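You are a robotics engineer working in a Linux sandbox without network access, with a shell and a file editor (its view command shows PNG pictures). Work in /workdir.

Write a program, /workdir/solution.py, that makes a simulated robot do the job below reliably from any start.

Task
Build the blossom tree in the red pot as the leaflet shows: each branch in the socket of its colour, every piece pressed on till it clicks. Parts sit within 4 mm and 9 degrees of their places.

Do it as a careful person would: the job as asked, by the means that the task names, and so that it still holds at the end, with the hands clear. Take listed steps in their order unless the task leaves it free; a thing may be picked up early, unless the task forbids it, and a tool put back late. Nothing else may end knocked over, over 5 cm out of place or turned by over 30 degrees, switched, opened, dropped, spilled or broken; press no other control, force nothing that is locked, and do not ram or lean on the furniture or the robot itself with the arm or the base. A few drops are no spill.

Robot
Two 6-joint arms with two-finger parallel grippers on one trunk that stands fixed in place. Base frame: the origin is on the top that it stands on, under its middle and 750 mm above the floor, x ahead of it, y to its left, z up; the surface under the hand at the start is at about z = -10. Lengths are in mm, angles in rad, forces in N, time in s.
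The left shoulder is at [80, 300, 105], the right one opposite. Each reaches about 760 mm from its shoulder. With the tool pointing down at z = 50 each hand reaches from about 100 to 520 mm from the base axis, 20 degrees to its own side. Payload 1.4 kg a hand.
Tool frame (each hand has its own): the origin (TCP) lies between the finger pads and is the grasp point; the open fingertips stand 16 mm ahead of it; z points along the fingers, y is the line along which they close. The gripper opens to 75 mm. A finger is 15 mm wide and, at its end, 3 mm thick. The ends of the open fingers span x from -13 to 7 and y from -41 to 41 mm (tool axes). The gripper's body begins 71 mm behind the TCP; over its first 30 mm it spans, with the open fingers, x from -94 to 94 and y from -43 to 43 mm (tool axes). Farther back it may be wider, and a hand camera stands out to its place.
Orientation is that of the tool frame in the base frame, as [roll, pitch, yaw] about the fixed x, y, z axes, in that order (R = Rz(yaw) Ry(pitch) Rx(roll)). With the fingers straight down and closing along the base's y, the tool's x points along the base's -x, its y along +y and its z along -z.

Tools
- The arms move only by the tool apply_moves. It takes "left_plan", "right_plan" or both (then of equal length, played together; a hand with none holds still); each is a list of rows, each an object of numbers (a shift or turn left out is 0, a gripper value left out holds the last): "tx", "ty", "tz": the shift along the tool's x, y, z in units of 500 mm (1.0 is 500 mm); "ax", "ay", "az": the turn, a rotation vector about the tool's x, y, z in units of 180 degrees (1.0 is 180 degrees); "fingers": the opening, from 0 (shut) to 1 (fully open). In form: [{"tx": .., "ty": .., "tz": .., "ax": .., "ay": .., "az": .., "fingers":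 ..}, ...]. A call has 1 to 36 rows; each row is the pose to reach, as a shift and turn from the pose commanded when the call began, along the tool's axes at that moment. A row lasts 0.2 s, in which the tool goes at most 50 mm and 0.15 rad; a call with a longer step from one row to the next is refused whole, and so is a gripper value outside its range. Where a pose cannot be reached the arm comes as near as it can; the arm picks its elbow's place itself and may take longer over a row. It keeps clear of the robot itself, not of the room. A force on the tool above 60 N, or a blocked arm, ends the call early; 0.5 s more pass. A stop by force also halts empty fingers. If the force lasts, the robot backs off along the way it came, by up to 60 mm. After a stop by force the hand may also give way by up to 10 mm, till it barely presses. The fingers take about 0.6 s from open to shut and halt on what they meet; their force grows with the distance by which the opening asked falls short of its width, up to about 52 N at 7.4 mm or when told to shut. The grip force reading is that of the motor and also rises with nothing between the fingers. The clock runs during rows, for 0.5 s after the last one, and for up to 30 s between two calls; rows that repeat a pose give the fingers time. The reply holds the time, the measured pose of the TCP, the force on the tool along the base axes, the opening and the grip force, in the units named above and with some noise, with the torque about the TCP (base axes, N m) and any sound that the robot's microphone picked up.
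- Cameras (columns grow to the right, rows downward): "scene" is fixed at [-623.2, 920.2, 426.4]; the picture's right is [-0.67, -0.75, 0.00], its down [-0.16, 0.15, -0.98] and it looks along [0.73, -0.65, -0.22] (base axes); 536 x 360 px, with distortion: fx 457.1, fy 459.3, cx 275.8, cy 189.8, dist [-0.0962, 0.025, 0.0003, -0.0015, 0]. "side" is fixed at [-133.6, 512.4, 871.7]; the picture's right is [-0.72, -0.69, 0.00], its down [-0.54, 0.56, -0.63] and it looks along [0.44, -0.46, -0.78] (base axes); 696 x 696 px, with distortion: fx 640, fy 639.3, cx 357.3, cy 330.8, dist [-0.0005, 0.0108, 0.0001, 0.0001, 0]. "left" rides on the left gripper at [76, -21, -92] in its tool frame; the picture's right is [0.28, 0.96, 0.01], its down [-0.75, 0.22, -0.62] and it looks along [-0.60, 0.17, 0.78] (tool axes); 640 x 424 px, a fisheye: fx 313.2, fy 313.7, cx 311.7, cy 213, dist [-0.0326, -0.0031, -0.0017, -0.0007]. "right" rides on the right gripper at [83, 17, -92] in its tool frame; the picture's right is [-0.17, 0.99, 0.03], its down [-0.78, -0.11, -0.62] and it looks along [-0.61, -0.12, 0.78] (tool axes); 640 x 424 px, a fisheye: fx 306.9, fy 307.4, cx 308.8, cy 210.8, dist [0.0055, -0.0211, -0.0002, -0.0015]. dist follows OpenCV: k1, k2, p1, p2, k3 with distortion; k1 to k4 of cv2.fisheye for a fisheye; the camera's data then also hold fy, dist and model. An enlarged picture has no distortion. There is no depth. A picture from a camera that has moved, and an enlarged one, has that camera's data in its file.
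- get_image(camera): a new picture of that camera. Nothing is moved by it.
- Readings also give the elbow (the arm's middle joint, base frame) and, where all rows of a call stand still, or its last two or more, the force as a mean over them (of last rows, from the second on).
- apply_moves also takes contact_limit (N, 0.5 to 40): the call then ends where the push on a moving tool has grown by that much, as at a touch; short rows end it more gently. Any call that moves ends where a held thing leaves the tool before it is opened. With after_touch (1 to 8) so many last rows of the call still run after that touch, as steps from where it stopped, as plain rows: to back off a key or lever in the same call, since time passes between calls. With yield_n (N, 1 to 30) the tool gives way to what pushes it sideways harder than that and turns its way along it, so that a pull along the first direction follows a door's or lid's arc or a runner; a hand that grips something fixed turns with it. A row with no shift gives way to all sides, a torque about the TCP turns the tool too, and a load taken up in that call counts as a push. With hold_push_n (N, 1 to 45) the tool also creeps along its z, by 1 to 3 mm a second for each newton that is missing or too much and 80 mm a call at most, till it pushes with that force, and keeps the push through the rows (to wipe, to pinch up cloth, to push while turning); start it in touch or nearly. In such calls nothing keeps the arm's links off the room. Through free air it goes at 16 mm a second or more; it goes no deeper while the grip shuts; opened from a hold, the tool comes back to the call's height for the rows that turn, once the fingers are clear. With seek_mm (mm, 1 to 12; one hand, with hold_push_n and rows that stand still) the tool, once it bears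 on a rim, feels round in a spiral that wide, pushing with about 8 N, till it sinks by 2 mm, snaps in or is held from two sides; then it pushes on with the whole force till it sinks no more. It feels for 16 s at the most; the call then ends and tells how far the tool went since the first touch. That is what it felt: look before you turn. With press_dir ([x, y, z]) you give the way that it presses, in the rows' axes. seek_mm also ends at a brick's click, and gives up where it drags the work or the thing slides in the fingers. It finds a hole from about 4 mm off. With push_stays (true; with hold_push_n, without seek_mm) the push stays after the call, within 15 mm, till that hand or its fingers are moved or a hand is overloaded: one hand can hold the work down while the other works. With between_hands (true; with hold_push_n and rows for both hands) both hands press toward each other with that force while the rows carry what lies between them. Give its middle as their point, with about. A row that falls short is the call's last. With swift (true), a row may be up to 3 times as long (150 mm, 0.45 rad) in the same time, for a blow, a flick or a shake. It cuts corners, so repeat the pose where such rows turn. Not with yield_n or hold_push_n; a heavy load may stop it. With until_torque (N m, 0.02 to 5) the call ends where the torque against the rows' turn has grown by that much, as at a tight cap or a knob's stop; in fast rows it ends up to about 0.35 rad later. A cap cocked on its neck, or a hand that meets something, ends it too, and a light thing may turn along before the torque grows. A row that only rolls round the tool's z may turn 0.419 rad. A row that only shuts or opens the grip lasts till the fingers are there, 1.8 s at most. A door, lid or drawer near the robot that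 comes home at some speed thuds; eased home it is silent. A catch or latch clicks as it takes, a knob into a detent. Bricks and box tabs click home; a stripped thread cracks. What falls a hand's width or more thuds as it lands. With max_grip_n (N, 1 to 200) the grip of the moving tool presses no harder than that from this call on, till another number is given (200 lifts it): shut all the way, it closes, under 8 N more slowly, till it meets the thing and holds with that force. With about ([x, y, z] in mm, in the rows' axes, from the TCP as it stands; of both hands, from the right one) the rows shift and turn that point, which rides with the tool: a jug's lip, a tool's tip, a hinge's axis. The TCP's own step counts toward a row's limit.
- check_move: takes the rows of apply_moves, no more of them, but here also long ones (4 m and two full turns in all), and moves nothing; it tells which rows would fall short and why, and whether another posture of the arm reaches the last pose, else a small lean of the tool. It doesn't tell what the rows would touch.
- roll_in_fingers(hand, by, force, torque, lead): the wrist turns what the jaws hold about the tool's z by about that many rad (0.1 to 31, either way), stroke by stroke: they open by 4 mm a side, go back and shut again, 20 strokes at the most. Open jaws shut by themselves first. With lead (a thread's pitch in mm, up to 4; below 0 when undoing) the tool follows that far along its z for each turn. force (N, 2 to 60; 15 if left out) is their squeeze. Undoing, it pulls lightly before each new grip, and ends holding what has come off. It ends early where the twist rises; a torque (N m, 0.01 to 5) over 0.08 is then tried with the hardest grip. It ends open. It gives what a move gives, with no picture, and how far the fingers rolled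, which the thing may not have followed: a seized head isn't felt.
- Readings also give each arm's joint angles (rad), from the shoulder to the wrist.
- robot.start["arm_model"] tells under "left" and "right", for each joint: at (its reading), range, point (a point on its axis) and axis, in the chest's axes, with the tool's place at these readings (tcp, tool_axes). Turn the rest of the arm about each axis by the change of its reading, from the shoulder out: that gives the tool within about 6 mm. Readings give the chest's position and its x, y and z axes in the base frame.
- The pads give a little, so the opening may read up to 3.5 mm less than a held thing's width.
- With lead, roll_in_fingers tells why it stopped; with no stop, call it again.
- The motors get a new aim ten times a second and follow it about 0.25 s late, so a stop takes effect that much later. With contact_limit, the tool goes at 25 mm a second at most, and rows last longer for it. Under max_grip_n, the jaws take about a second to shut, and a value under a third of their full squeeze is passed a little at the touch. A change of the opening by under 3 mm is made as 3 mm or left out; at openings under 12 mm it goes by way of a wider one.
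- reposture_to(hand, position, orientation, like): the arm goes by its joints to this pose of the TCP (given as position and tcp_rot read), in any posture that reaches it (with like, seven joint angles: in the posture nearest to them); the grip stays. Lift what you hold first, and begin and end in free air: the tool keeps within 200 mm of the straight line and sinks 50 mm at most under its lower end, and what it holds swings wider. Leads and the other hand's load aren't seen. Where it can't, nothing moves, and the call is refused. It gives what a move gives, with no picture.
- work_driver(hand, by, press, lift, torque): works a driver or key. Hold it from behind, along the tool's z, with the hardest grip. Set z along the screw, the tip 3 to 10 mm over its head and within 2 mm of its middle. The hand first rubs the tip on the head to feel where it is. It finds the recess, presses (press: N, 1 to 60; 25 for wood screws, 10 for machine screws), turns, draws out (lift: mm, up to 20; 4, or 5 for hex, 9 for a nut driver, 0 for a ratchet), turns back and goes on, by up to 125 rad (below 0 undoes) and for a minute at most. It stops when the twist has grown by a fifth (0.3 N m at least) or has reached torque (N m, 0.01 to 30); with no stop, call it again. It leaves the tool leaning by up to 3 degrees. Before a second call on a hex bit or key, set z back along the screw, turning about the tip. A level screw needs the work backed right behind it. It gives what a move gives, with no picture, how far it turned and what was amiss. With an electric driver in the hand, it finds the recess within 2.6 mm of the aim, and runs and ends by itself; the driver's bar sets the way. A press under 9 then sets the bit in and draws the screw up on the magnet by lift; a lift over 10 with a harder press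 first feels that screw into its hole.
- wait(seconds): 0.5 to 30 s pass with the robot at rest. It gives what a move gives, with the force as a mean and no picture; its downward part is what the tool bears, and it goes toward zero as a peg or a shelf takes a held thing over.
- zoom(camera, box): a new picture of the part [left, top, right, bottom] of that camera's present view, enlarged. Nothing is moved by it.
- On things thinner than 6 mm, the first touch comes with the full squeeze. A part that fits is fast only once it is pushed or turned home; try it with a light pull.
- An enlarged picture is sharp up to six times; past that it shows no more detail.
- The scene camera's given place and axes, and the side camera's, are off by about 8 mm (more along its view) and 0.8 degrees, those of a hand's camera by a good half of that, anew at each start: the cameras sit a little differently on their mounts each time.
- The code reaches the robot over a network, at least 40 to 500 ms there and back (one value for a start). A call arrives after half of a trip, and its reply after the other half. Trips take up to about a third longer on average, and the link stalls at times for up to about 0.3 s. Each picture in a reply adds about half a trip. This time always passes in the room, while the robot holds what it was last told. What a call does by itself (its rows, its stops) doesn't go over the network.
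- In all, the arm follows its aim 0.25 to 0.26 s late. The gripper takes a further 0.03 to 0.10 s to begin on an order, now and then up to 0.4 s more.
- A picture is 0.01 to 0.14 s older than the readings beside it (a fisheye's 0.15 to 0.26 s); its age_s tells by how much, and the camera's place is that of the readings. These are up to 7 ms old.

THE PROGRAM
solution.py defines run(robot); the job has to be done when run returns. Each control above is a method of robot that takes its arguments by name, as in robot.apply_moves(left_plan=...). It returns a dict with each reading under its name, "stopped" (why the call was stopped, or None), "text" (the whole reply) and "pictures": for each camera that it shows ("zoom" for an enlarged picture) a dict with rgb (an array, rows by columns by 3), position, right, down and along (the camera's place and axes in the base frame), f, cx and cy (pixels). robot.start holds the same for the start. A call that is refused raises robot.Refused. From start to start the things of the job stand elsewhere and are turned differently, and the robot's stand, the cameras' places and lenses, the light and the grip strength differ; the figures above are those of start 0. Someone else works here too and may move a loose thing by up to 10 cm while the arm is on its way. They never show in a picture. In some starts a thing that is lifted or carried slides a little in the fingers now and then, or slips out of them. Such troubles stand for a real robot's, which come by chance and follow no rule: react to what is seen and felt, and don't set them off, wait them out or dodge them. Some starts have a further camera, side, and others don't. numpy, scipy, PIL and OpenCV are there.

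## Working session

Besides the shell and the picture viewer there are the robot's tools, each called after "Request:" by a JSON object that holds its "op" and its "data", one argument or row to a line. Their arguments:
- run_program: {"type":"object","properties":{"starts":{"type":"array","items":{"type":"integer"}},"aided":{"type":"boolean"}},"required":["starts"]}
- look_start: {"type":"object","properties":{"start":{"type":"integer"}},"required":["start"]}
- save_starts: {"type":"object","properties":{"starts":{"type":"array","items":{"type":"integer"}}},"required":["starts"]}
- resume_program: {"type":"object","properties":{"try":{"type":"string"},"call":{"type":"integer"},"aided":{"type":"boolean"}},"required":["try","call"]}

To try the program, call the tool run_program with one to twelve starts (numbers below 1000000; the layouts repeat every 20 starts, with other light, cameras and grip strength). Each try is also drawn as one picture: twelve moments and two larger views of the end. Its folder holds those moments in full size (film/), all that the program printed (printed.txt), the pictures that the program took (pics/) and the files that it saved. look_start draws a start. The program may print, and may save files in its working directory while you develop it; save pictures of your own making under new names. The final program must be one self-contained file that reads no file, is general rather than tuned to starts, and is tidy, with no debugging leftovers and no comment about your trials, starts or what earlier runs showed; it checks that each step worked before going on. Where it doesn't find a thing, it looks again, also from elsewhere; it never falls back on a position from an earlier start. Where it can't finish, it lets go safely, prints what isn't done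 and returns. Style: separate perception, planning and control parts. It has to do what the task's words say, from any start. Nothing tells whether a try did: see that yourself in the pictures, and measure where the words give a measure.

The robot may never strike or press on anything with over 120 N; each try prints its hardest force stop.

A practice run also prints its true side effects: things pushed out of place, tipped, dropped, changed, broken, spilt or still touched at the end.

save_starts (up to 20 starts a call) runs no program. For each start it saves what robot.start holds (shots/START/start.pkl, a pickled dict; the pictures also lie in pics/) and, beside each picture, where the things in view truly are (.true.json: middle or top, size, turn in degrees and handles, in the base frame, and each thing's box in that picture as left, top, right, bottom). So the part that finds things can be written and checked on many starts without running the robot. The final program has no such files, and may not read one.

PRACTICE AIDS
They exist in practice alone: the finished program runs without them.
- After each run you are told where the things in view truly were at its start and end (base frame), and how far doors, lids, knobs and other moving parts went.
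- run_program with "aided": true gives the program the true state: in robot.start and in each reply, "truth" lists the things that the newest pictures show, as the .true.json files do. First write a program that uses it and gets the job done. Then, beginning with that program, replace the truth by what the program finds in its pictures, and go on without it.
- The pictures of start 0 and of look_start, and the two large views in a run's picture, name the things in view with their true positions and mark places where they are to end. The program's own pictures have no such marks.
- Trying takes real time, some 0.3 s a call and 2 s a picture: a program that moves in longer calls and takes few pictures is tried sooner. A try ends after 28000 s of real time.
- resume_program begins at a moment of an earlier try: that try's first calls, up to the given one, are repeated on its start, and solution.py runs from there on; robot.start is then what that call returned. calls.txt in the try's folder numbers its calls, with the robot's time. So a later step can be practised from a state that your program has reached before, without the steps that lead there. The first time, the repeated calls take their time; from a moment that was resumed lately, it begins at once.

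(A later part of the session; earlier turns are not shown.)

```bash
cd /workdir; wc -l src/*.py; cat src/00_geometry.py src/10_robot.py src/20_kit.py
```

```text
   103 src/00_geometry.py
   149 src/10_robot.py
   194 src/20_kit.py
   581 src/30_perception.py
   219 src/40_planning.py
   211 src/50_control.py
   232 src/60_job.py
   434 src/70_fitting.py
   238 src/80_run.py
  2361 total
"""Builds the blossom tree in the red pot.

Parts of this file: geometry, the robot's and the kit's shapes, perception, planning, control
and the job itself.  Lengths are in mm, angles in rad and forces in N.
"""
from contextlib import ExitStack, contextmanager, suppress
from copy import copy
from operator import itemgetter

import cv2
import numpy as np
from scipy.interpolate import CubicSpline
from scipy.linalg import block_diag
from scipy.spatial.distance import cdist
from scipy.spatial.transform import Rotation

# ======================================================================================
# Geometry
# ======================================================================================

DEG = np.pi / 180
X, Y, Z = np.eye(3)
norm, first = np.linalg.norm, itemgetter(0)


def turn(vector):
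    return Rotation.from_rotvec(vector).as_matrix()


def turn_vector(matrix):
    return Rotation.from_matrix(matrix[..., :3, :3]).as_rotvec()


def skew(v):
    return np.array([[0, -v[2], v[1]], [v[2], 0, -v[0]], [-v[1], v[0], 0]])


def about(axis, angle):
    """Rotation matrices about a unit axis, for one angle or many."""
    k, angle = skew(axis), np.asarray(angle, float)[..., None, None]
    return np.eye(3) + np.sin(angle) * k + (1 - np.cos(angle)) * (k @ k)


def pose(rotation=np.eye(3), at=(0, 0, 0)):
    at = np.asarray(at, float)
    out = np.zeros(np.broadcast_shapes(rotation.shape[:-2], at.shape[:-1]) + (4, 4))
    out[..., :3, :3], out[..., :3, 3], out[..., 3, 3] = rotation, at, 1
    return out


def upright(at, yaw=0.0):
    return pose(about(Z, yaw), at)


def small_pose(step):
    return pose(turn(step[3:]), step[:3])


def inverse(frame):
    return pose(frame[:3, :3].T, -frame[:3, :3].T @ frame[:3, 3])


def carry(frame, points):
    """Points given in a frame (or in each of many), in the axes that the frame is given in."""
    if frame.ndim == 2:
        return np.asarray(points) @ frame[:3, :3].T + frame[:3, 3]
    return points @ frame[..., :3, :3].swapaxes(-1, -2) + frame[..., None, :3, 3]


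def raised(frame, height):
    return pose(at=np.multiply.outer(height, Z)) @ frame


def adjoint(frame):
    """Takes a small motion (shift, turn) in a frame's own axes to the outer axes."""
    out = np.zeros((6, 6))
    out[:3, :3] = out[3:, 3:] = frame[:3, :3]
    out[:3, 3:] = skew(frame[:3, 3]) @ frame[:3, :3]
    return out


def between(start, end, shares):
    """Poses on the straight way from start to end."""
    shares = np.asarray(shares, float)[:, None]
    spin = turn(shares * turn_vector(end[:3, :3] @ start[:3, :3].T))
    return pose(spin @ start[:3, :3], start[:3, 3] + shares * (end - start)[:3, 3])


def yaw_of(frame):
    return np.arctan2(frame[1, 0], frame[0, 0])


def lean_of(frame):
    return np.arccos(np.clip(frame[2, 2], -1, 1))


def unit(v):
    return v / norm(v, axis=-1, keepdims=True)


def ring(count, phase=0.0):
    angles = phase + np.arange(count) * 2 * np.pi / count
    return np.c_[np.cos(angles), np.sin(angles), np.zeros(count)]
# ======================================================================================
# The robot's shape
# ======================================================================================

SHOULDERS = {"left": np.array([60, 300, 105.1]), "right": np.array([60, -300, 105.1])}
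JOINT_AXES = np.array([Z, Y, Y, Y, Z, X])
JOINT_POINTS = np.array([[0, 0, 0], [20, 0, 0], [20, 0, 264], [265, 0, 324], [339, 0, 324],
                         [339, 0, 324.0]])
TOOL_AT_ZERO = pose(about(Y, np.pi / 2), [505.3, 0, 280])
JOINT_LOW = np.array([-2.58, -1.535, -1.33, -1.535, -1.535, -2.059])
JOINT_HIGH = np.array([2.58, 2.059, 1.483, 1.535, 1.535, 2.059])
JOINT_STIFFNESS = np.array([80, 80, 80, 10, 10, 10]) * 1000.0  # N mm / rad
JOINT_FRICTION = np.array([0.26, 0.33, 0.07, 0.23, 0.19, 0.12]) * DEG  # as a lag behind the aim
SWING_BACKLASH = 0.12 * DEG
LINK_MASSES = [(1, 1.4, [20, 0, 132]), (2, 1.0, [140, 0, 315]), (3, 0.45, [320, 0, 350]),
               (4, 0.4, [370, 0, 324]), (5, 0.7, [420, 0, 315])]
FULL_OPENING = 75.0


def links(joints):
    """How each link has moved from the zero posture, in the shoulder's frame."""
    out, frame = [], np.eye(4)
    for i, (axis, point) in enumerate(zip(JOINT_AXES, JOINT_POINTS)):
        rotation = about(axis, joints[..., i])
        frame = frame @ pose(rotation, point - rotation @ point)
        out.append(frame)
    return out


def tool_pose(joints):
    return links(joints)[-1] @ TOOL_AT_ZERO


def joint_twists(joints):
    """The motion that a turn of each joint causes, as columns, about the shoulder's origin."""
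    return np.array([adjoint(frame) @ np.r_[np.cross(point, axis), axis]
                     for frame, axis, point in zip(links(joints), JOINT_AXES, JOINT_POINTS)]).T


def weight_torques(joints):
    """What the arm's own weight puts on each joint, in N m."""
    frames, twists, out = links(joints), joint_twists(joints), np.zeros(6)
    for link, mass, centre in LINK_MASSES:
        force = -9.81e-3 * mass * Z
        load = np.r_[force, np.cross(carry(frames[link], centre), force)]
        out[:link + 1] += (twists.T @ load)[:link + 1]
    return out


def joints_for(tool):
    """Elbow-up joint angles for tool poses in the shoulder's frame; NaN where out of reach."""
    wrist = tool[..., :3, 3] + tool[..., :3, :3] @ np.array([-44, 0, -166.3])
    swing = np.arctan2(wrist[..., 1], wrist[..., 0])
    m = about(Z, -swing) @ tool[..., :3, :3] @ TOOL_AT_ZERO[:3, :3].T
    pitch = np.arctan2(-m[..., 2, 0], m[..., 0, 0])
    out = np.hypot(wrist[..., 0], wrist[..., 1]) - 74 * np.cos(pitch) - 20
    up = wrist[..., 2] + 74 * np.sin(pitch)
    upper, fore, span = 264, np.hypot(245, 60), np.hypot(out, up)
    with np.errstate(invalid="ignore"):
        rise = np.arctan2(up, out) + np.arccos((upper**2 + span**2 - fore**2) / (2 * upper * span))
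    shoulder = np.pi / 2 - rise
    elbow = (np.arctan2(60, 245) - shoulder
             - np.arctan2(up - upper * np.sin(rise), out - upper * np.cos(rise)))
    return np.stack([swing, shoulder, elbow, pitch - shoulder - elbow,
                     np.arcsin(np.clip(m[..., 1, 0], -1, 1)),
                     np.arctan2(-m[..., 1, 2], m[..., 1, 1])], -1)


def joint_room(joints):
    """Distance to the nearest joint limit; negative beyond it or out of reach."""
    return np.nan_to_num(np.minimum(joints - JOINT_LOW, JOINT_HIGH - joints).min(-1), nan=-1)


def unfolded(joints):
    """Whether wrist and hand keep well away from the shoulder's post and from its axis."""
    frames = links(np.nan_to_num(joints))
    balls = [(frames[3], [[265, 0, 324], [302, 0, 324], [339, 0, 324]], 143),
             (frames[5], [[395, 0, 324], [450, 0, 324], [505, 0, 324]], 131)]
    out = (carry(frames[3], JOINT_POINTS[4:5])[..., 0, :] * frames[0][..., :3, 0]).sum(-1) > 65
    for frame, points, radius in balls:
        points = carry(frame, np.array(points, float))
        nearest = np.clip(points[..., 2:], -105, 0) * Z
        out = out & (norm(points - nearest, axis=-1).min(-1) > radius)
    return out


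def tool_turn(heading, tilt, roll=0.0):
    """Fingers down, then tilted to point towards the heading and rolled about it."""
    return about(Z, heading) @ about(X, roll) @ about(Y, -tilt) @ np.diag([-1.0, 1, -1])


def ball_row(start, end, count):
    """Balls (x, y, z, radius) from one to another."""
    return np.linspace(start, end, count)


LINK_BALLS = [
    ball_row([0, 0, -80, 60], [15, 0, 0, 62], 3),
    ball_row([20, 0, 45, 48], [20, 0, 264, 48], 7),
    np.vstack([[[20, 0, 264, 58], [60, 0, 310, 52]],
               ball_row([100, 0, 324, 42], [265, 0, 324, 44], 6)]),
    ball_row([300, 0, 350, 44], [339, 0, 380, 46], 2),
    ball_row([339, 0, 324, 44], [390, 0, 324, 38], 3),
]
# Sections of a finger: z, front x, back x, thickness.
FINGER_SECTIONS = np.array([[15.8, 7, -4.2, 2.7], [-11, 7, -26.8, 7.5], [-41, 7, -56, 18],
                            [-72, 7, -94, 26]])
FINGERTIP = np.array([1.4, 0, 15.8])
PINCH = FINGERTIP - 7 * Z  # where things are held


def swivels(angles):
    """Turns about the line between the fingers' pads, in the tool's frame."""
    return pose(about(Y, angles), PINCH) @ pose(at=-PINCH)


def finger_solids(opening):
    solids = []
    for side in (1, -1):
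        rims = [np.array([[x, side * (opening / 2 + y), z] for x in (front, back)
                          for y in (0, thick)]) for z, front, back, thick in FINGER_SECTIONS]
        solids += [(colour, np.vstack(rims[i:i + 2]))
                   for i, colour in enumerate(("finger", "robot", "robot"))]
    return solids


def finger_section(z):
    return [np.interp(-z, -FINGER_SECTIONS[:, 0], FINGER_SECTIONS[:, i]) for i in (1, 2, 3)]


def in_fingers(points, opening, margin=0.5):
    """Whether points in the tool's frame lie inside a finger."""
    x, y, z = points[..., 0], abs(points[..., 1]) - opening / 2, points[..., 2]
    front, back, thick = finger_section(z)
    return np.max([x - front, back - x, -y, y - thick, z - FINGERTIP[2]], 0) < margin


def hand_balls(opening, camera_at):
    """Balls that cover the fingers, the gripper's body and the camera, in the tool's frame."""
    rows = []
    for z in (14.5, 11.5, 8, 4, -1, -7, -14, -22, -32, -44, -60):
        front, back, thick = finger_section(z)
        r, count = thick / 2, int((front - back) / (1.3 * thick)) + 1
        for y in (opening / 2 + r, -opening / 2 - r):
            rows.append(ball_row([front - r, y, z, 1.15 * r], [back + r, y, z, 1.15 * r], count))
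    rows += [ball_row([x, -32, -86, 20], [x, 32, -86, 20], 4) for x in (-10, -44, -78)]
    lens = np.r_[camera_at + [8, 0, -8], 20]
    rows += [ball_row([5, 0, -105, 12], lens - [12, 0, 5, 7], 5), [lens]]
    return np.vstack(rows)
# ======================================================================================
# The kit's shapes, at nominal size; the true size is one common factor that is measured
# ======================================================================================

# How each material looks: hue and its tolerance (degrees), least and most saturation, least and
# most brightness.
HUES = {
    "bark": (18, 16, 0.25, 0.6, 0, 115), "pin": (72, 16, 0.35, 0.85, 50, 999),
    "red": (358, 17, 0.45, 1, 0, 999), "blue": (222, 22, 0.45, 1, 0, 999),
    "green": (130, 24, 0.42, 1, 0, 999), "white": (0, 180, 0, 0.14, 110, 999),
    "stem": (95, 28, 0.42, 1, 0, 130), "petal": (49, 12, 0.6, 1, 0, 999),
    "leaf": (112, 26, 0.45, 1, 0, 999), "dark": (25, 40, 0, 0.5, 0, 90),
    "finger": (0, 180, 0, 0.15, 0, 90),
}
MATERIALS = list(HUES) + ["robot", "plain"]  # the last two only hide what lies behind them
PLAIN = MATERIALS.index("plain")


class Shape:
    """Convex solids for the cameras, balls and boxes for the planner, and colour probes.

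    A probe (point, material, weight) tells what a search should or should not see at a point.
    """

    def __init__(self, solids, balls=(), boxes=(), probes=()):
        self.materials = np.array([MATERIALS.index(material) for material, _ in solids])
        self.points = np.vstack([points for _, points in solids])
        self.starts = np.cumsum([0] + [len(points) for _, points in solids])
        self.centre = (self.points.min(0) + self.points.max(0)) / 2
        self.size = 2 * norm(self.points - self.centre, axis=1).max()
        self.balls = np.vstack(balls) if len(balls) else np.zeros((0, 4))
        self.boxes, self.probes = list(boxes), list(probes)


def lathe(profile, at=(0, 0, 0)):
    return np.vstack([1.008 * r * ring(20) + z * Z for r, z in profile]) + at


def block(levels, frame=np.eye(4)):
    return carry(frame, [[i * x, j * y, z] for x, y, z in levels for i in (1, -1) for j in (1, -1)])


def oval(levels, count=72):
    rim = ring(count)
    rim /= (abs(rim) ** 3.94).sum(1, keepdims=True) ** (1 / 3.94)
    return np.vstack([rim * [x, y, 0] + z * Z for x, y, z in levels])


def box(low, high):
    """A box for the planner: its middle's frame and its half sizes."""
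    return pose(at=np.add(low, high) / 2), np.subtract(high, low) / 2


def balls_at(centres, radius):
    return np.c_[centres, np.full(len(centres), radius)]


def limb_curve(knots):
    return CubicSpline(np.linspace(0, 1, len(knots)), knots)


def limb(knots, pieces, material="bark"):
    """Solids and balls of a bent limb through knots (x, y, z, radius)."""
    curve, shares = limb_curve(knots), np.linspace(0, 1, pieces + 1)
    along = unit(curve(shares, 1)[:, :3])
    u = unit(np.cross(along, np.cross(along[0], along[-1] + [0.013, 0.017, 0.01])))
    rims = [c[:3] + 1.008 * c[3] * ring(20) @ np.array([a, b, Z])
            for c, a, b in zip(curve(shares), u, np.cross(along, u))]
    return ([(material, np.vstack(rims[i:i + 2])) for i in range(pieces)],
            curve(np.linspace(0, 1, 2 * pieces)))


PIN_HEIGHT, COLLAR_HEIGHT = 8.8, 4.5


def twig(knots, pieces=6):
    """A limb that ends in a collar with an upright pin."""
    solids, balls = limb(knots, pieces)
    pin = knots[-1, :3] + COLLAR_HEIGHT * Z
    solids += [("pin", lathe([(1.95, 0), (1.95, 6.4), (1.56, 7.8), (0.88, PIN_HEIGHT)], pin)),
               ("bark", lathe([(4.0, -COLLAR_HEIGHT), (4.45, -1.6), (4.45, 0)], pin))]
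    probes = [(b[:3], "bark", 0.3) for b in balls[1::2]] + [(pin + 4 * Z, "pin", 1.0)]
    return solids, np.vstack([balls, [*(pin - 2 * Z), 5], [*(pin + 6 * Z), 3]]), probes


BRANCH_LENGTHS = {"red": 100.9, "blue": 95.7, "white": 88.75, "green": 82.9}
BRANCH_PINS = {"tip": (100, 0, 38.6), "left": (48.8, 26.5, 44.7), "right": (49.8, -27.6, 32.7)}
BRANCH_LIMBS = {
    "tip": [(6.25, -0.25, 9.5, 5.07), (16.7, 1.84, 11.0, 5.25), (35.6, 1.55, 12.7, 4.58),
            (58, -3.1, 13.1, 4.32), (84, -0.7, 16.85, 3.78)],
    "left": [(29.1, 2.9, 12.9, 4.04), (42.9, 19.6, 22.9, 3.47)],
    "right": [(29.7, 0.6, 12.3, 3.96), (43.4, -19.25, 11.1, 3.51)],
}
BRANCH_PEG, BRANCH_CUBE_TOP, BRANCH_IN_RACK = 15.0, 14.4, 20.5


def branch_stretch(colour):
    return np.array([BRANCH_LENGTHS[colour] / 100, 1, 1, 1])


def branch_pin(colour, name):
    return BRANCH_PINS[name] * branch_stretch(colour)[:3]


def branch_knots(colour, name):
    end = branch_pin(colour, name) - COLLAR_HEIGHT * Z
    return np.vstack([BRANCH_LIMBS[name] * branch_stretch(colour), [*end, 3.18]])


def branch_shape(colour):
    """The origin is under the middle of the coloured cube; x runs outwards along the limb."""
    stretch = branch_stretch(colour)
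    solids = [(colour, block([(6.74, 6.44, 0), (6.74, 6.44, 12.4), (5.1, 4.45, BRANCH_CUBE_TOP)]))]
    balls = [balls_at(block([(3.4, 3.1, 3.3), (3.4, 3.1, 10.5)]), 4),
             ball_row([0, 0, -4, 4], [0, 0, 4 - BRANCH_PEG, 4], 2)]
    probes = [(3.5 * side + 9 * Z, colour, 1.0) for side in ring(4)]
    probes += [(20 * side + 7 * Z, colour, -0.3) for side in ring(6)]
    for name in BRANCH_LIMBS:
        part = twig(branch_knots(colour, name), 10 if name == "tip" else 6)
        solids, balls, probes = solids + part[0], balls + [part[1]], probes + part[2]
    probes += [(np.array([x, y, 14]) * stretch[:3], "bark", -0.5)
               for x in (14, 72, 84) for y in (-13, 13)]
    return Shape(solids, balls, probes=probes)


TRUNK_STEM = [(1.7, 6.4, 4.8, 10.1), (-1.35, -3.2, 26.7, 10.8), (-1.0, 0, 48.8, 9.5),
              (1.4, 3.0, 70.8, 8.5), (-2.3, -5.0, 92.7, 5.4)]
CROWN_PINS = {"left": np.array([-7.24, 24.02, 129.56]), "right": np.array([-4.46, -24.5, 117.72])}
CROWN_LIMBS = {"left": [(0.1, -0.16, 89.9, 5.5), (-4.7, 16.3, 108.1, 4.3)],
               "right": [(-0.1, -2.0, 89.1, 5.4), (-3.1, -17.9, 98.2, 4.4)]}
SOCKETS = {"red": upright((-15.24, -26.48, 37.29), -119.75 * DEG),
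           "blue": upright((-12.36, 27.96, 46.98), 113.7 * DEG),
           "white": upright((21.92, -20.87, 62.89), -43.5 * DEG),
           "green": upright((23.02, 19.88, 72.61), 40.0 * DEG)}
TRUNK_PEG, TRUNK_IN_STAND, TRUNK_FORK = 19.8, 23.6, np.array([-1.0, -2.0, 96.0])


def trunk_shape():
    """The origin is under the middle of the foot; the axes are those of the pot."""
    solids, stem = limb(TRUNK_STEM, 10)
    solids.append(("bark", lathe([(15, 0), (11.2, 16)], -0.3 * X)))
    balls = [stem, balls_at(9 * ring(8) + 4 * Z, 6),
             ball_row([0, 0, -5, 8], [0, 0, 6 - TRUNK_PEG, 8], 2)]
    probes = [(b[:3], "bark", 0.3) for b in stem[::2]]
    for name, knots in CROWN_LIMBS.items():
        part = twig(np.vstack([knots, [*(CROWN_PINS[name] - COLLAR_HEIGHT * Z), 2.84]]))
        solids, balls, probes = solids + part[0], balls + [part[1]], probes + part[2]
    for colour, seat in SOCKETS.items():
        x, y, z = seat[:3, 3]
        solids.append((colour, block([(7.5, 6.6, -17.6), (8.1, 7.15, -16.6), (8.1, 7.15, -0.7),
                                      (7.4, 6.5, 0)], seat)))
        stub = limb([(0.2 * x, 0.2 * y, z - 30, 5.5), (0.6 * x, 0.6 * y, z - 27, 5),
                     (x, y, z - 21, 4)], 3, "plain")
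        solids += stub[0]
        balls += [stub[1], balls_at(block([(4.1, 3.2, -4.2), (4.1, 3.2, -13.4)], seat), 4.8)]
        probes += [(seat[:3, 3] - 7 * Z + 4 * side, colour, 0.5) for side in ring(4)]
    return Shape(solids, balls, probes=probes)


POT_HEIGHT, POT_FOOT = 44.4, np.array([40, 56, 0])  # the foot reaches at least so far


def pot_shape():
    """The origin is on top of the socket; the front, with the yellow mark, faces along -x."""
    solids = [("red", oval([(62, 83.6, -1.2), (62.9, 84.74, -2.55), (62.3, 84.6, -7.8)])),
              ("plain", oval([(59.8, 82.9, -6.6), (49.25, 66.6, -POT_HEIGHT)])),
              ("dark", block([(10.4, 12.3, -3.8), (10.4, 12.3, -0.4), (10, 11.9, 0)]))]
    probes = [(p, "red", 1.0) for p in oval([(57, 79, 0)], 24)]
    probes += [(p, "red", -0.7) for p in oval([(71, 93, 0)], 24)]
    probes += [(p, "red", -0.4) for p in oval([(38, 58, 0), (20, 30, 0)], 12)]
    return Shape(solids, boxes=[box((-62, -84, -POT_HEIGHT), (62, 84, 1))], probes=probes)


# Rings of five petals: distance and height of a petal's middle, half its length, its slope, and
# the turn of the ring.
PETAL_RINGS = [(8.63, 14.36, 8.0, 0.5, 0.0), (6.94, 17.1, 8.47, 0.7, 36 * DEG)]
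PETALS = {"blossom": ("petal", 6.9), "sprig": ("leaf", 4.0)}  # material and half width
FLOWER_STEM = [(4.44, 0), (4.78, 6.7), (7.1, 11.6)]
FLOWER_HEAD, FLOWER_WIDTH, BOARD_HEIGHT = 18.0, 27.8, 10.0
FLOWER_RESTS = (0, 56, 90, 180)  # the leans at which a flower can lie, in degrees


def flower_shape(kind, pinch=X, ratio=1.0):
    """The origin is under the middle of the stem.  A grip squashes it to a ratio along a line."""
    material, width = PETALS[kind]
    solids = [("stem", lathe(FLOWER_STEM[i:i + 2])) for i in range(len(FLOWER_STEM) - 1)]
    solids.append((material, lathe([(5.2, 12.6), (3.7, 20)])))
    for out, up, length, slope, phase in PETAL_RINGS:
        petal = np.vstack([ring(12) * [length, width, 0] + z * Z for z in (-0.27, 0.27)])
        petal = carry(pose(about(Y, -slope), (out, 0, up)), petal)
        solids += [(material, petal @ about(Z, phase + k * 72 * DEG).T) for k in range(5)]
    squash = np.eye(3) - (1 - ratio) * np.outer(pinch, pinch)
    balls = [[0, 0, 4.5, 5], [0, 0, 14, 8], balls_at(10.5 * ring(10) + FLOWER_HEAD * Z, 5)]
    return Shape([(material, points @ squash) for material, points in solids], balls)
```

```bash
cd /workdir; cat src/50_control.py
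```

```text
# ======================================================================================
# Control: moving the soft arms, gripping, pressing and taking pictures
# ======================================================================================


class Trouble(Exception):
    """A step did not work out; it may be tried again."""


class BadGrip(Trouble):
    """A thing has to be gripped anew."""


def frame_of(axes, at):
    return pose(Rotation.from_matrix(np.array(axes, float).T).as_matrix(), at)


def camera_frame(data):
    return frame_of([data["right"], data["down"], data["along"]], data["position"])


def rows_needed(start, end):
    step = inverse(start) @ end
    return max(norm(step[:3, 3]) / 40, norm(turn_vector(step)) / 0.13)


class Hand:
    """Drives one arm by joint aims, which it sends as tool poses."""

    def __init__(self, robot, belief, side):
        self.robot, self.side, self.reply, self.heard = robot, side, robot.start, ""
        self.from_base = pose(at=-SHOULDERS[side])
        self.lens = robot.get_image(camera=side)["pictures"][side]
        self.mount = inverse(self.measured()) @ self.from_base @ camera_frame(self.lens)
        self.aim = joints_for(self.measured())
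        self.arm = Arm(belief, side, self.mount, self.aim)
        belief.arms.append(self.arm)
        self.swing = self.aim[0]  # of the first link, beyond the backlash
        self.drag, self.bias = np.zeros((2, 6))  # the way that friction acts; the rest of the lag
        self.friction = JOINT_FRICTION

    def value(self, name):
        return np.array(self.reply[f"{self.side}_{name}"], float)

    def measured(self):
        rotation = Rotation.from_euler("xyz", self.value("tcp_rot")).as_matrix()
        return self.from_base @ pose(rotation, self.value("position"))

    def reading_of(self, tool):
        joints = joints_for(tool)
        self.swing = np.clip(self.swing, joints[0] - SWING_BACKLASH, joints[0] + SWING_BACKLASH)
        return np.r_[self.swing, joints[1:]]

    def sync(self):
        self.arm.read(self.reading_of(self.measured()), float(self.value("opening")))

    def play(self, aims, opening=None, **options):
        """Runs through joint aims, one for each row."""
        steps = [self.aim]
        for aim in aims:
            if not np.isfinite(aim).all():
                raise Trouble("a pose is out of reach")
            count = int(rows_needed(tool_pose(steps[-1]), tool_pose(aim)) / 1.1) + 1
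            steps += list(np.linspace(steps[-1], aim, count + 1)[1:])
        for begin in range(1, len(steps), 36):
            self.send(np.array(steps[begin:begin + 36]), opening, options)

    def rows(self, aims):
        steps = inverse(tool_pose(self.aim)) @ tool_pose(aims)
        return [dict(zip(("tx", "ty", "tz", "ax", "ay", "az"), map(float, row)))
                for row in np.c_[steps[:, :3, 3] / 500, turn_vector(steps) / np.pi]]

    def can_aim_at(self, joints):
        rows = self.rows(np.linspace(self.aim, self.arm.reading_for(joints), 4)[1:])
        return "row 3" not in self.robot.check_move(**{f"{self.side}_plan": rows})["text"]

    def send(self, aims, opening, options):
        rows = self.rows(aims)
        if opening is not None:
            rows[0]["fingers"] = float(np.clip(opening / FULL_OPENING, 0, 1))
        try:
            self.reply = self.robot.apply_moves(**{f"{self.side}_plan": rows}, **options)
        except self.robot.Refused as refusal:
            raise Trouble(f"a move was refused: {refusal}") from None
        self.sync()
        self.heard += str(self.reply.get("heard") or "")
        self.aim, stopped = aims[-1], self.reply["stopped"]
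        if stopped or any("out of reach" in key for key in self.reply):
            self.take_aim_anew()
            if stopped or rows_needed(self.measured(), tool_pose(aims[-1])) > 0.6:
                raise Trouble(stopped or "the arm fell short")

    def take_aim_anew(self):
        """Makes the commanded pose a known one again, after a move that did not run as told."""
        self.aim = joints_for(self.measured())
        try:
            self.reply = self.robot.reposture_to(hand=self.side,
                                                 position=self.value("position").tolist(),
                                                 orientation=self.value("tcp_rot").tolist())
        except self.robot.Refused:
            return
        self.sync()

    def follow(self, path, opening=None, pace=1.0):
        """Goes along true joint postures and slows down at each of them."""
        corners, aims = [self.aim] + [self.arm.reading_for(joints) for joints in path[1:]], []
        for start, end in zip(corners, corners[1:]):
            tools = tool_pose(np.linspace(start, end, 9))
            length = sum(rows_needed(a, b) for a, b in zip(tools, tools[1:])) / pace
            count = np.arange(int(1.1 * length) + 3)
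            speeds = np.minimum(np.minimum(count, count[::-1]) + 1, 3)
            aims += list(start + np.outer(np.cumsum(speeds) / speeds.sum(), end - start))
        self.play(aims + 2 * aims[-1:], opening)
        self.drag = np.clip(self.drag + (corners[-1] - corners[-2]) / JOINT_FRICTION, -1, 1)
        self.bias = 0.4 * self.bias + 0.6 * (self.aim - self.arm.reading - self.drag * self.friction)

    def creep(self, tools, opening=None, free=True):
        """Goes through true tool poses, aiming past each by the lag that friction causes.

        It stops short of the joints' limits.  A move that ends in free air also teaches the lag.
        """
        arm, aims, last = self.arm, [], self.arm.reading
        for joints in arm.joints_for(tools):
            if arm.room(joints) < min(0.02, arm.room(arm.joints())):
                break
            wanted = arm.reading_for(joints)
            self.drag = np.clip(self.drag + np.nan_to_num(wanted - last) / (0.12 * DEG), -1, 1)
            aims.append(wanted + self.bias + self.drag * self.friction)
            last = wanted
        self.play(aims + aims[-1:], opening)
        if free:
            lag = last - arm.reading
            lag /= max(1, norm(lag) / (0.7 * DEG))
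            self.bias, self.friction = self.bias + 0.3 * lag, self.friction + 0.04 * lag * self.drag

    def line(self, goal, step=6.0, **options):
        """Goes straight to a true tool pose, by a step for each row and slower at the end."""
        start = self.arm.pose()
        count = int(40 * rows_needed(start, goal) / step + 0.5) + 1
        self.creep(between(start, goal, 1 - np.linspace(1, 0, count + 1)[1:] ** 1.5), **options)

    def feel_down(self, start, goal, radius, pivot, wobble=0.0):
        """Sinks from one tool pose to another in a widening spiral, wobbling about a point."""
        shares = np.linspace(0, 1, 28)
        spiral = (0.2 + 0.8 * shares[:, None]) * np.tile(ring(7), (4, 1))
        stirs = pose(turn(wobble * spiral), pivot + radius * spiral) @ pose(at=-pivot)
        self.creep(np.array([*(stirs @ between(start, goal, shares)), goal]), free=False)

    def settle(self, goal, point, within=0.8):
        """Homes in on a true tool pose, till a point of the tool is right above or below its place."""
        for _ in range(4):
            miss = carry(goal, point) - carry(self.arm.pose(), point)
            if norm(miss[:2]) < within and abs(miss[2]) < 2:
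                break
            self.line(goal)

    def grip(self, opening, force=200):
        self.play([self.aim], opening, max_grip_n=force)

    def holds(self):
        return self.arm.opening > 3

    def press(self, point, forces, give, slant=np.zeros(3), stir=0.15):
        """Pushes down at a point, harder and harder till there is a click; tells if there was.

        The push leans round in a narrow cone, which frees a peg that jams in its socket.  It ends
        early where the work yields by more than a given way under one of the forces.
        """
        arm, rest = self.arm, self.aim
        per_newton = np.array([strain(arm, arm.joints(), point, axis) for axis in (X, Y, Z)])
        cone = stir * np.sin(np.linspace(0, np.pi, 12))[:, None] * np.tile(ring(6), (2, 1))
        last, way = 0.0, slant - Z
        for force in () if self.clicked() else forces:
            pushes = np.vstack([np.outer(np.linspace(last, force, 4)[1:], way), force * (way + cone)])
            before, allowed, last = arm.pose(), give if last else 8.0, force
            self.play(rest + pushes @ per_newton)
            if self.clicked() or norm((arm.pose() - before)[:3, 3]) > allowed:
                break
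        if last:
            self.play(rest + np.outer(np.linspace(last, 0, 7)[1:], way) @ per_newton)
        return self.clicked()

    @contextmanager
    def bearing_on(self, point, force):
        """Keeps a steady push down at a point meanwhile."""
        past = strain(self.arm, self.arm.joints(), point, -force * Z)
        ramp = self.aim + np.outer(np.linspace(0, 1, 9), past)
        self.play(ramp[1:])
        try:
            yield
        finally:
            self.play(ramp[-2::-1])

    def clicked(self):
        return "snap" in self.heard or "click" in self.heard

    def picture(self, target, size):
        """An enlarged picture of a ball around a target."""
        height, width = np.shape(self.lens["rgb"])[:2]
        seen = carry(inverse(self.arm.camera()), target)
        angle = np.arctan2(norm(seen[:2]), seen[2])
        middle = [self.lens["cx"], self.lens["cy"]] + self.lens["f"] * angle * unit(seen[:2])
        half = np.full(2, np.clip(self.lens["f"] * size / 2 / norm(seen), 50, 0.45 * height))
        middle = np.clip(middle, half, [width, height] - half)
        corners = [float(v) for v in np.r_[middle - half, middle + half]]
        data = self.robot.zoom(camera=self.side, box=corners)["pictures"]["zoom"]
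        reading = self.reading_of(self.from_base @ camera_frame(data) @ inverse(self.mount))
        return Picture(data, self.arm, reading, self.arm.opening)

    def wide_picture(self):
        return self.picture(carry(self.arm.pose(), 200 * Z), 1000.0)
```

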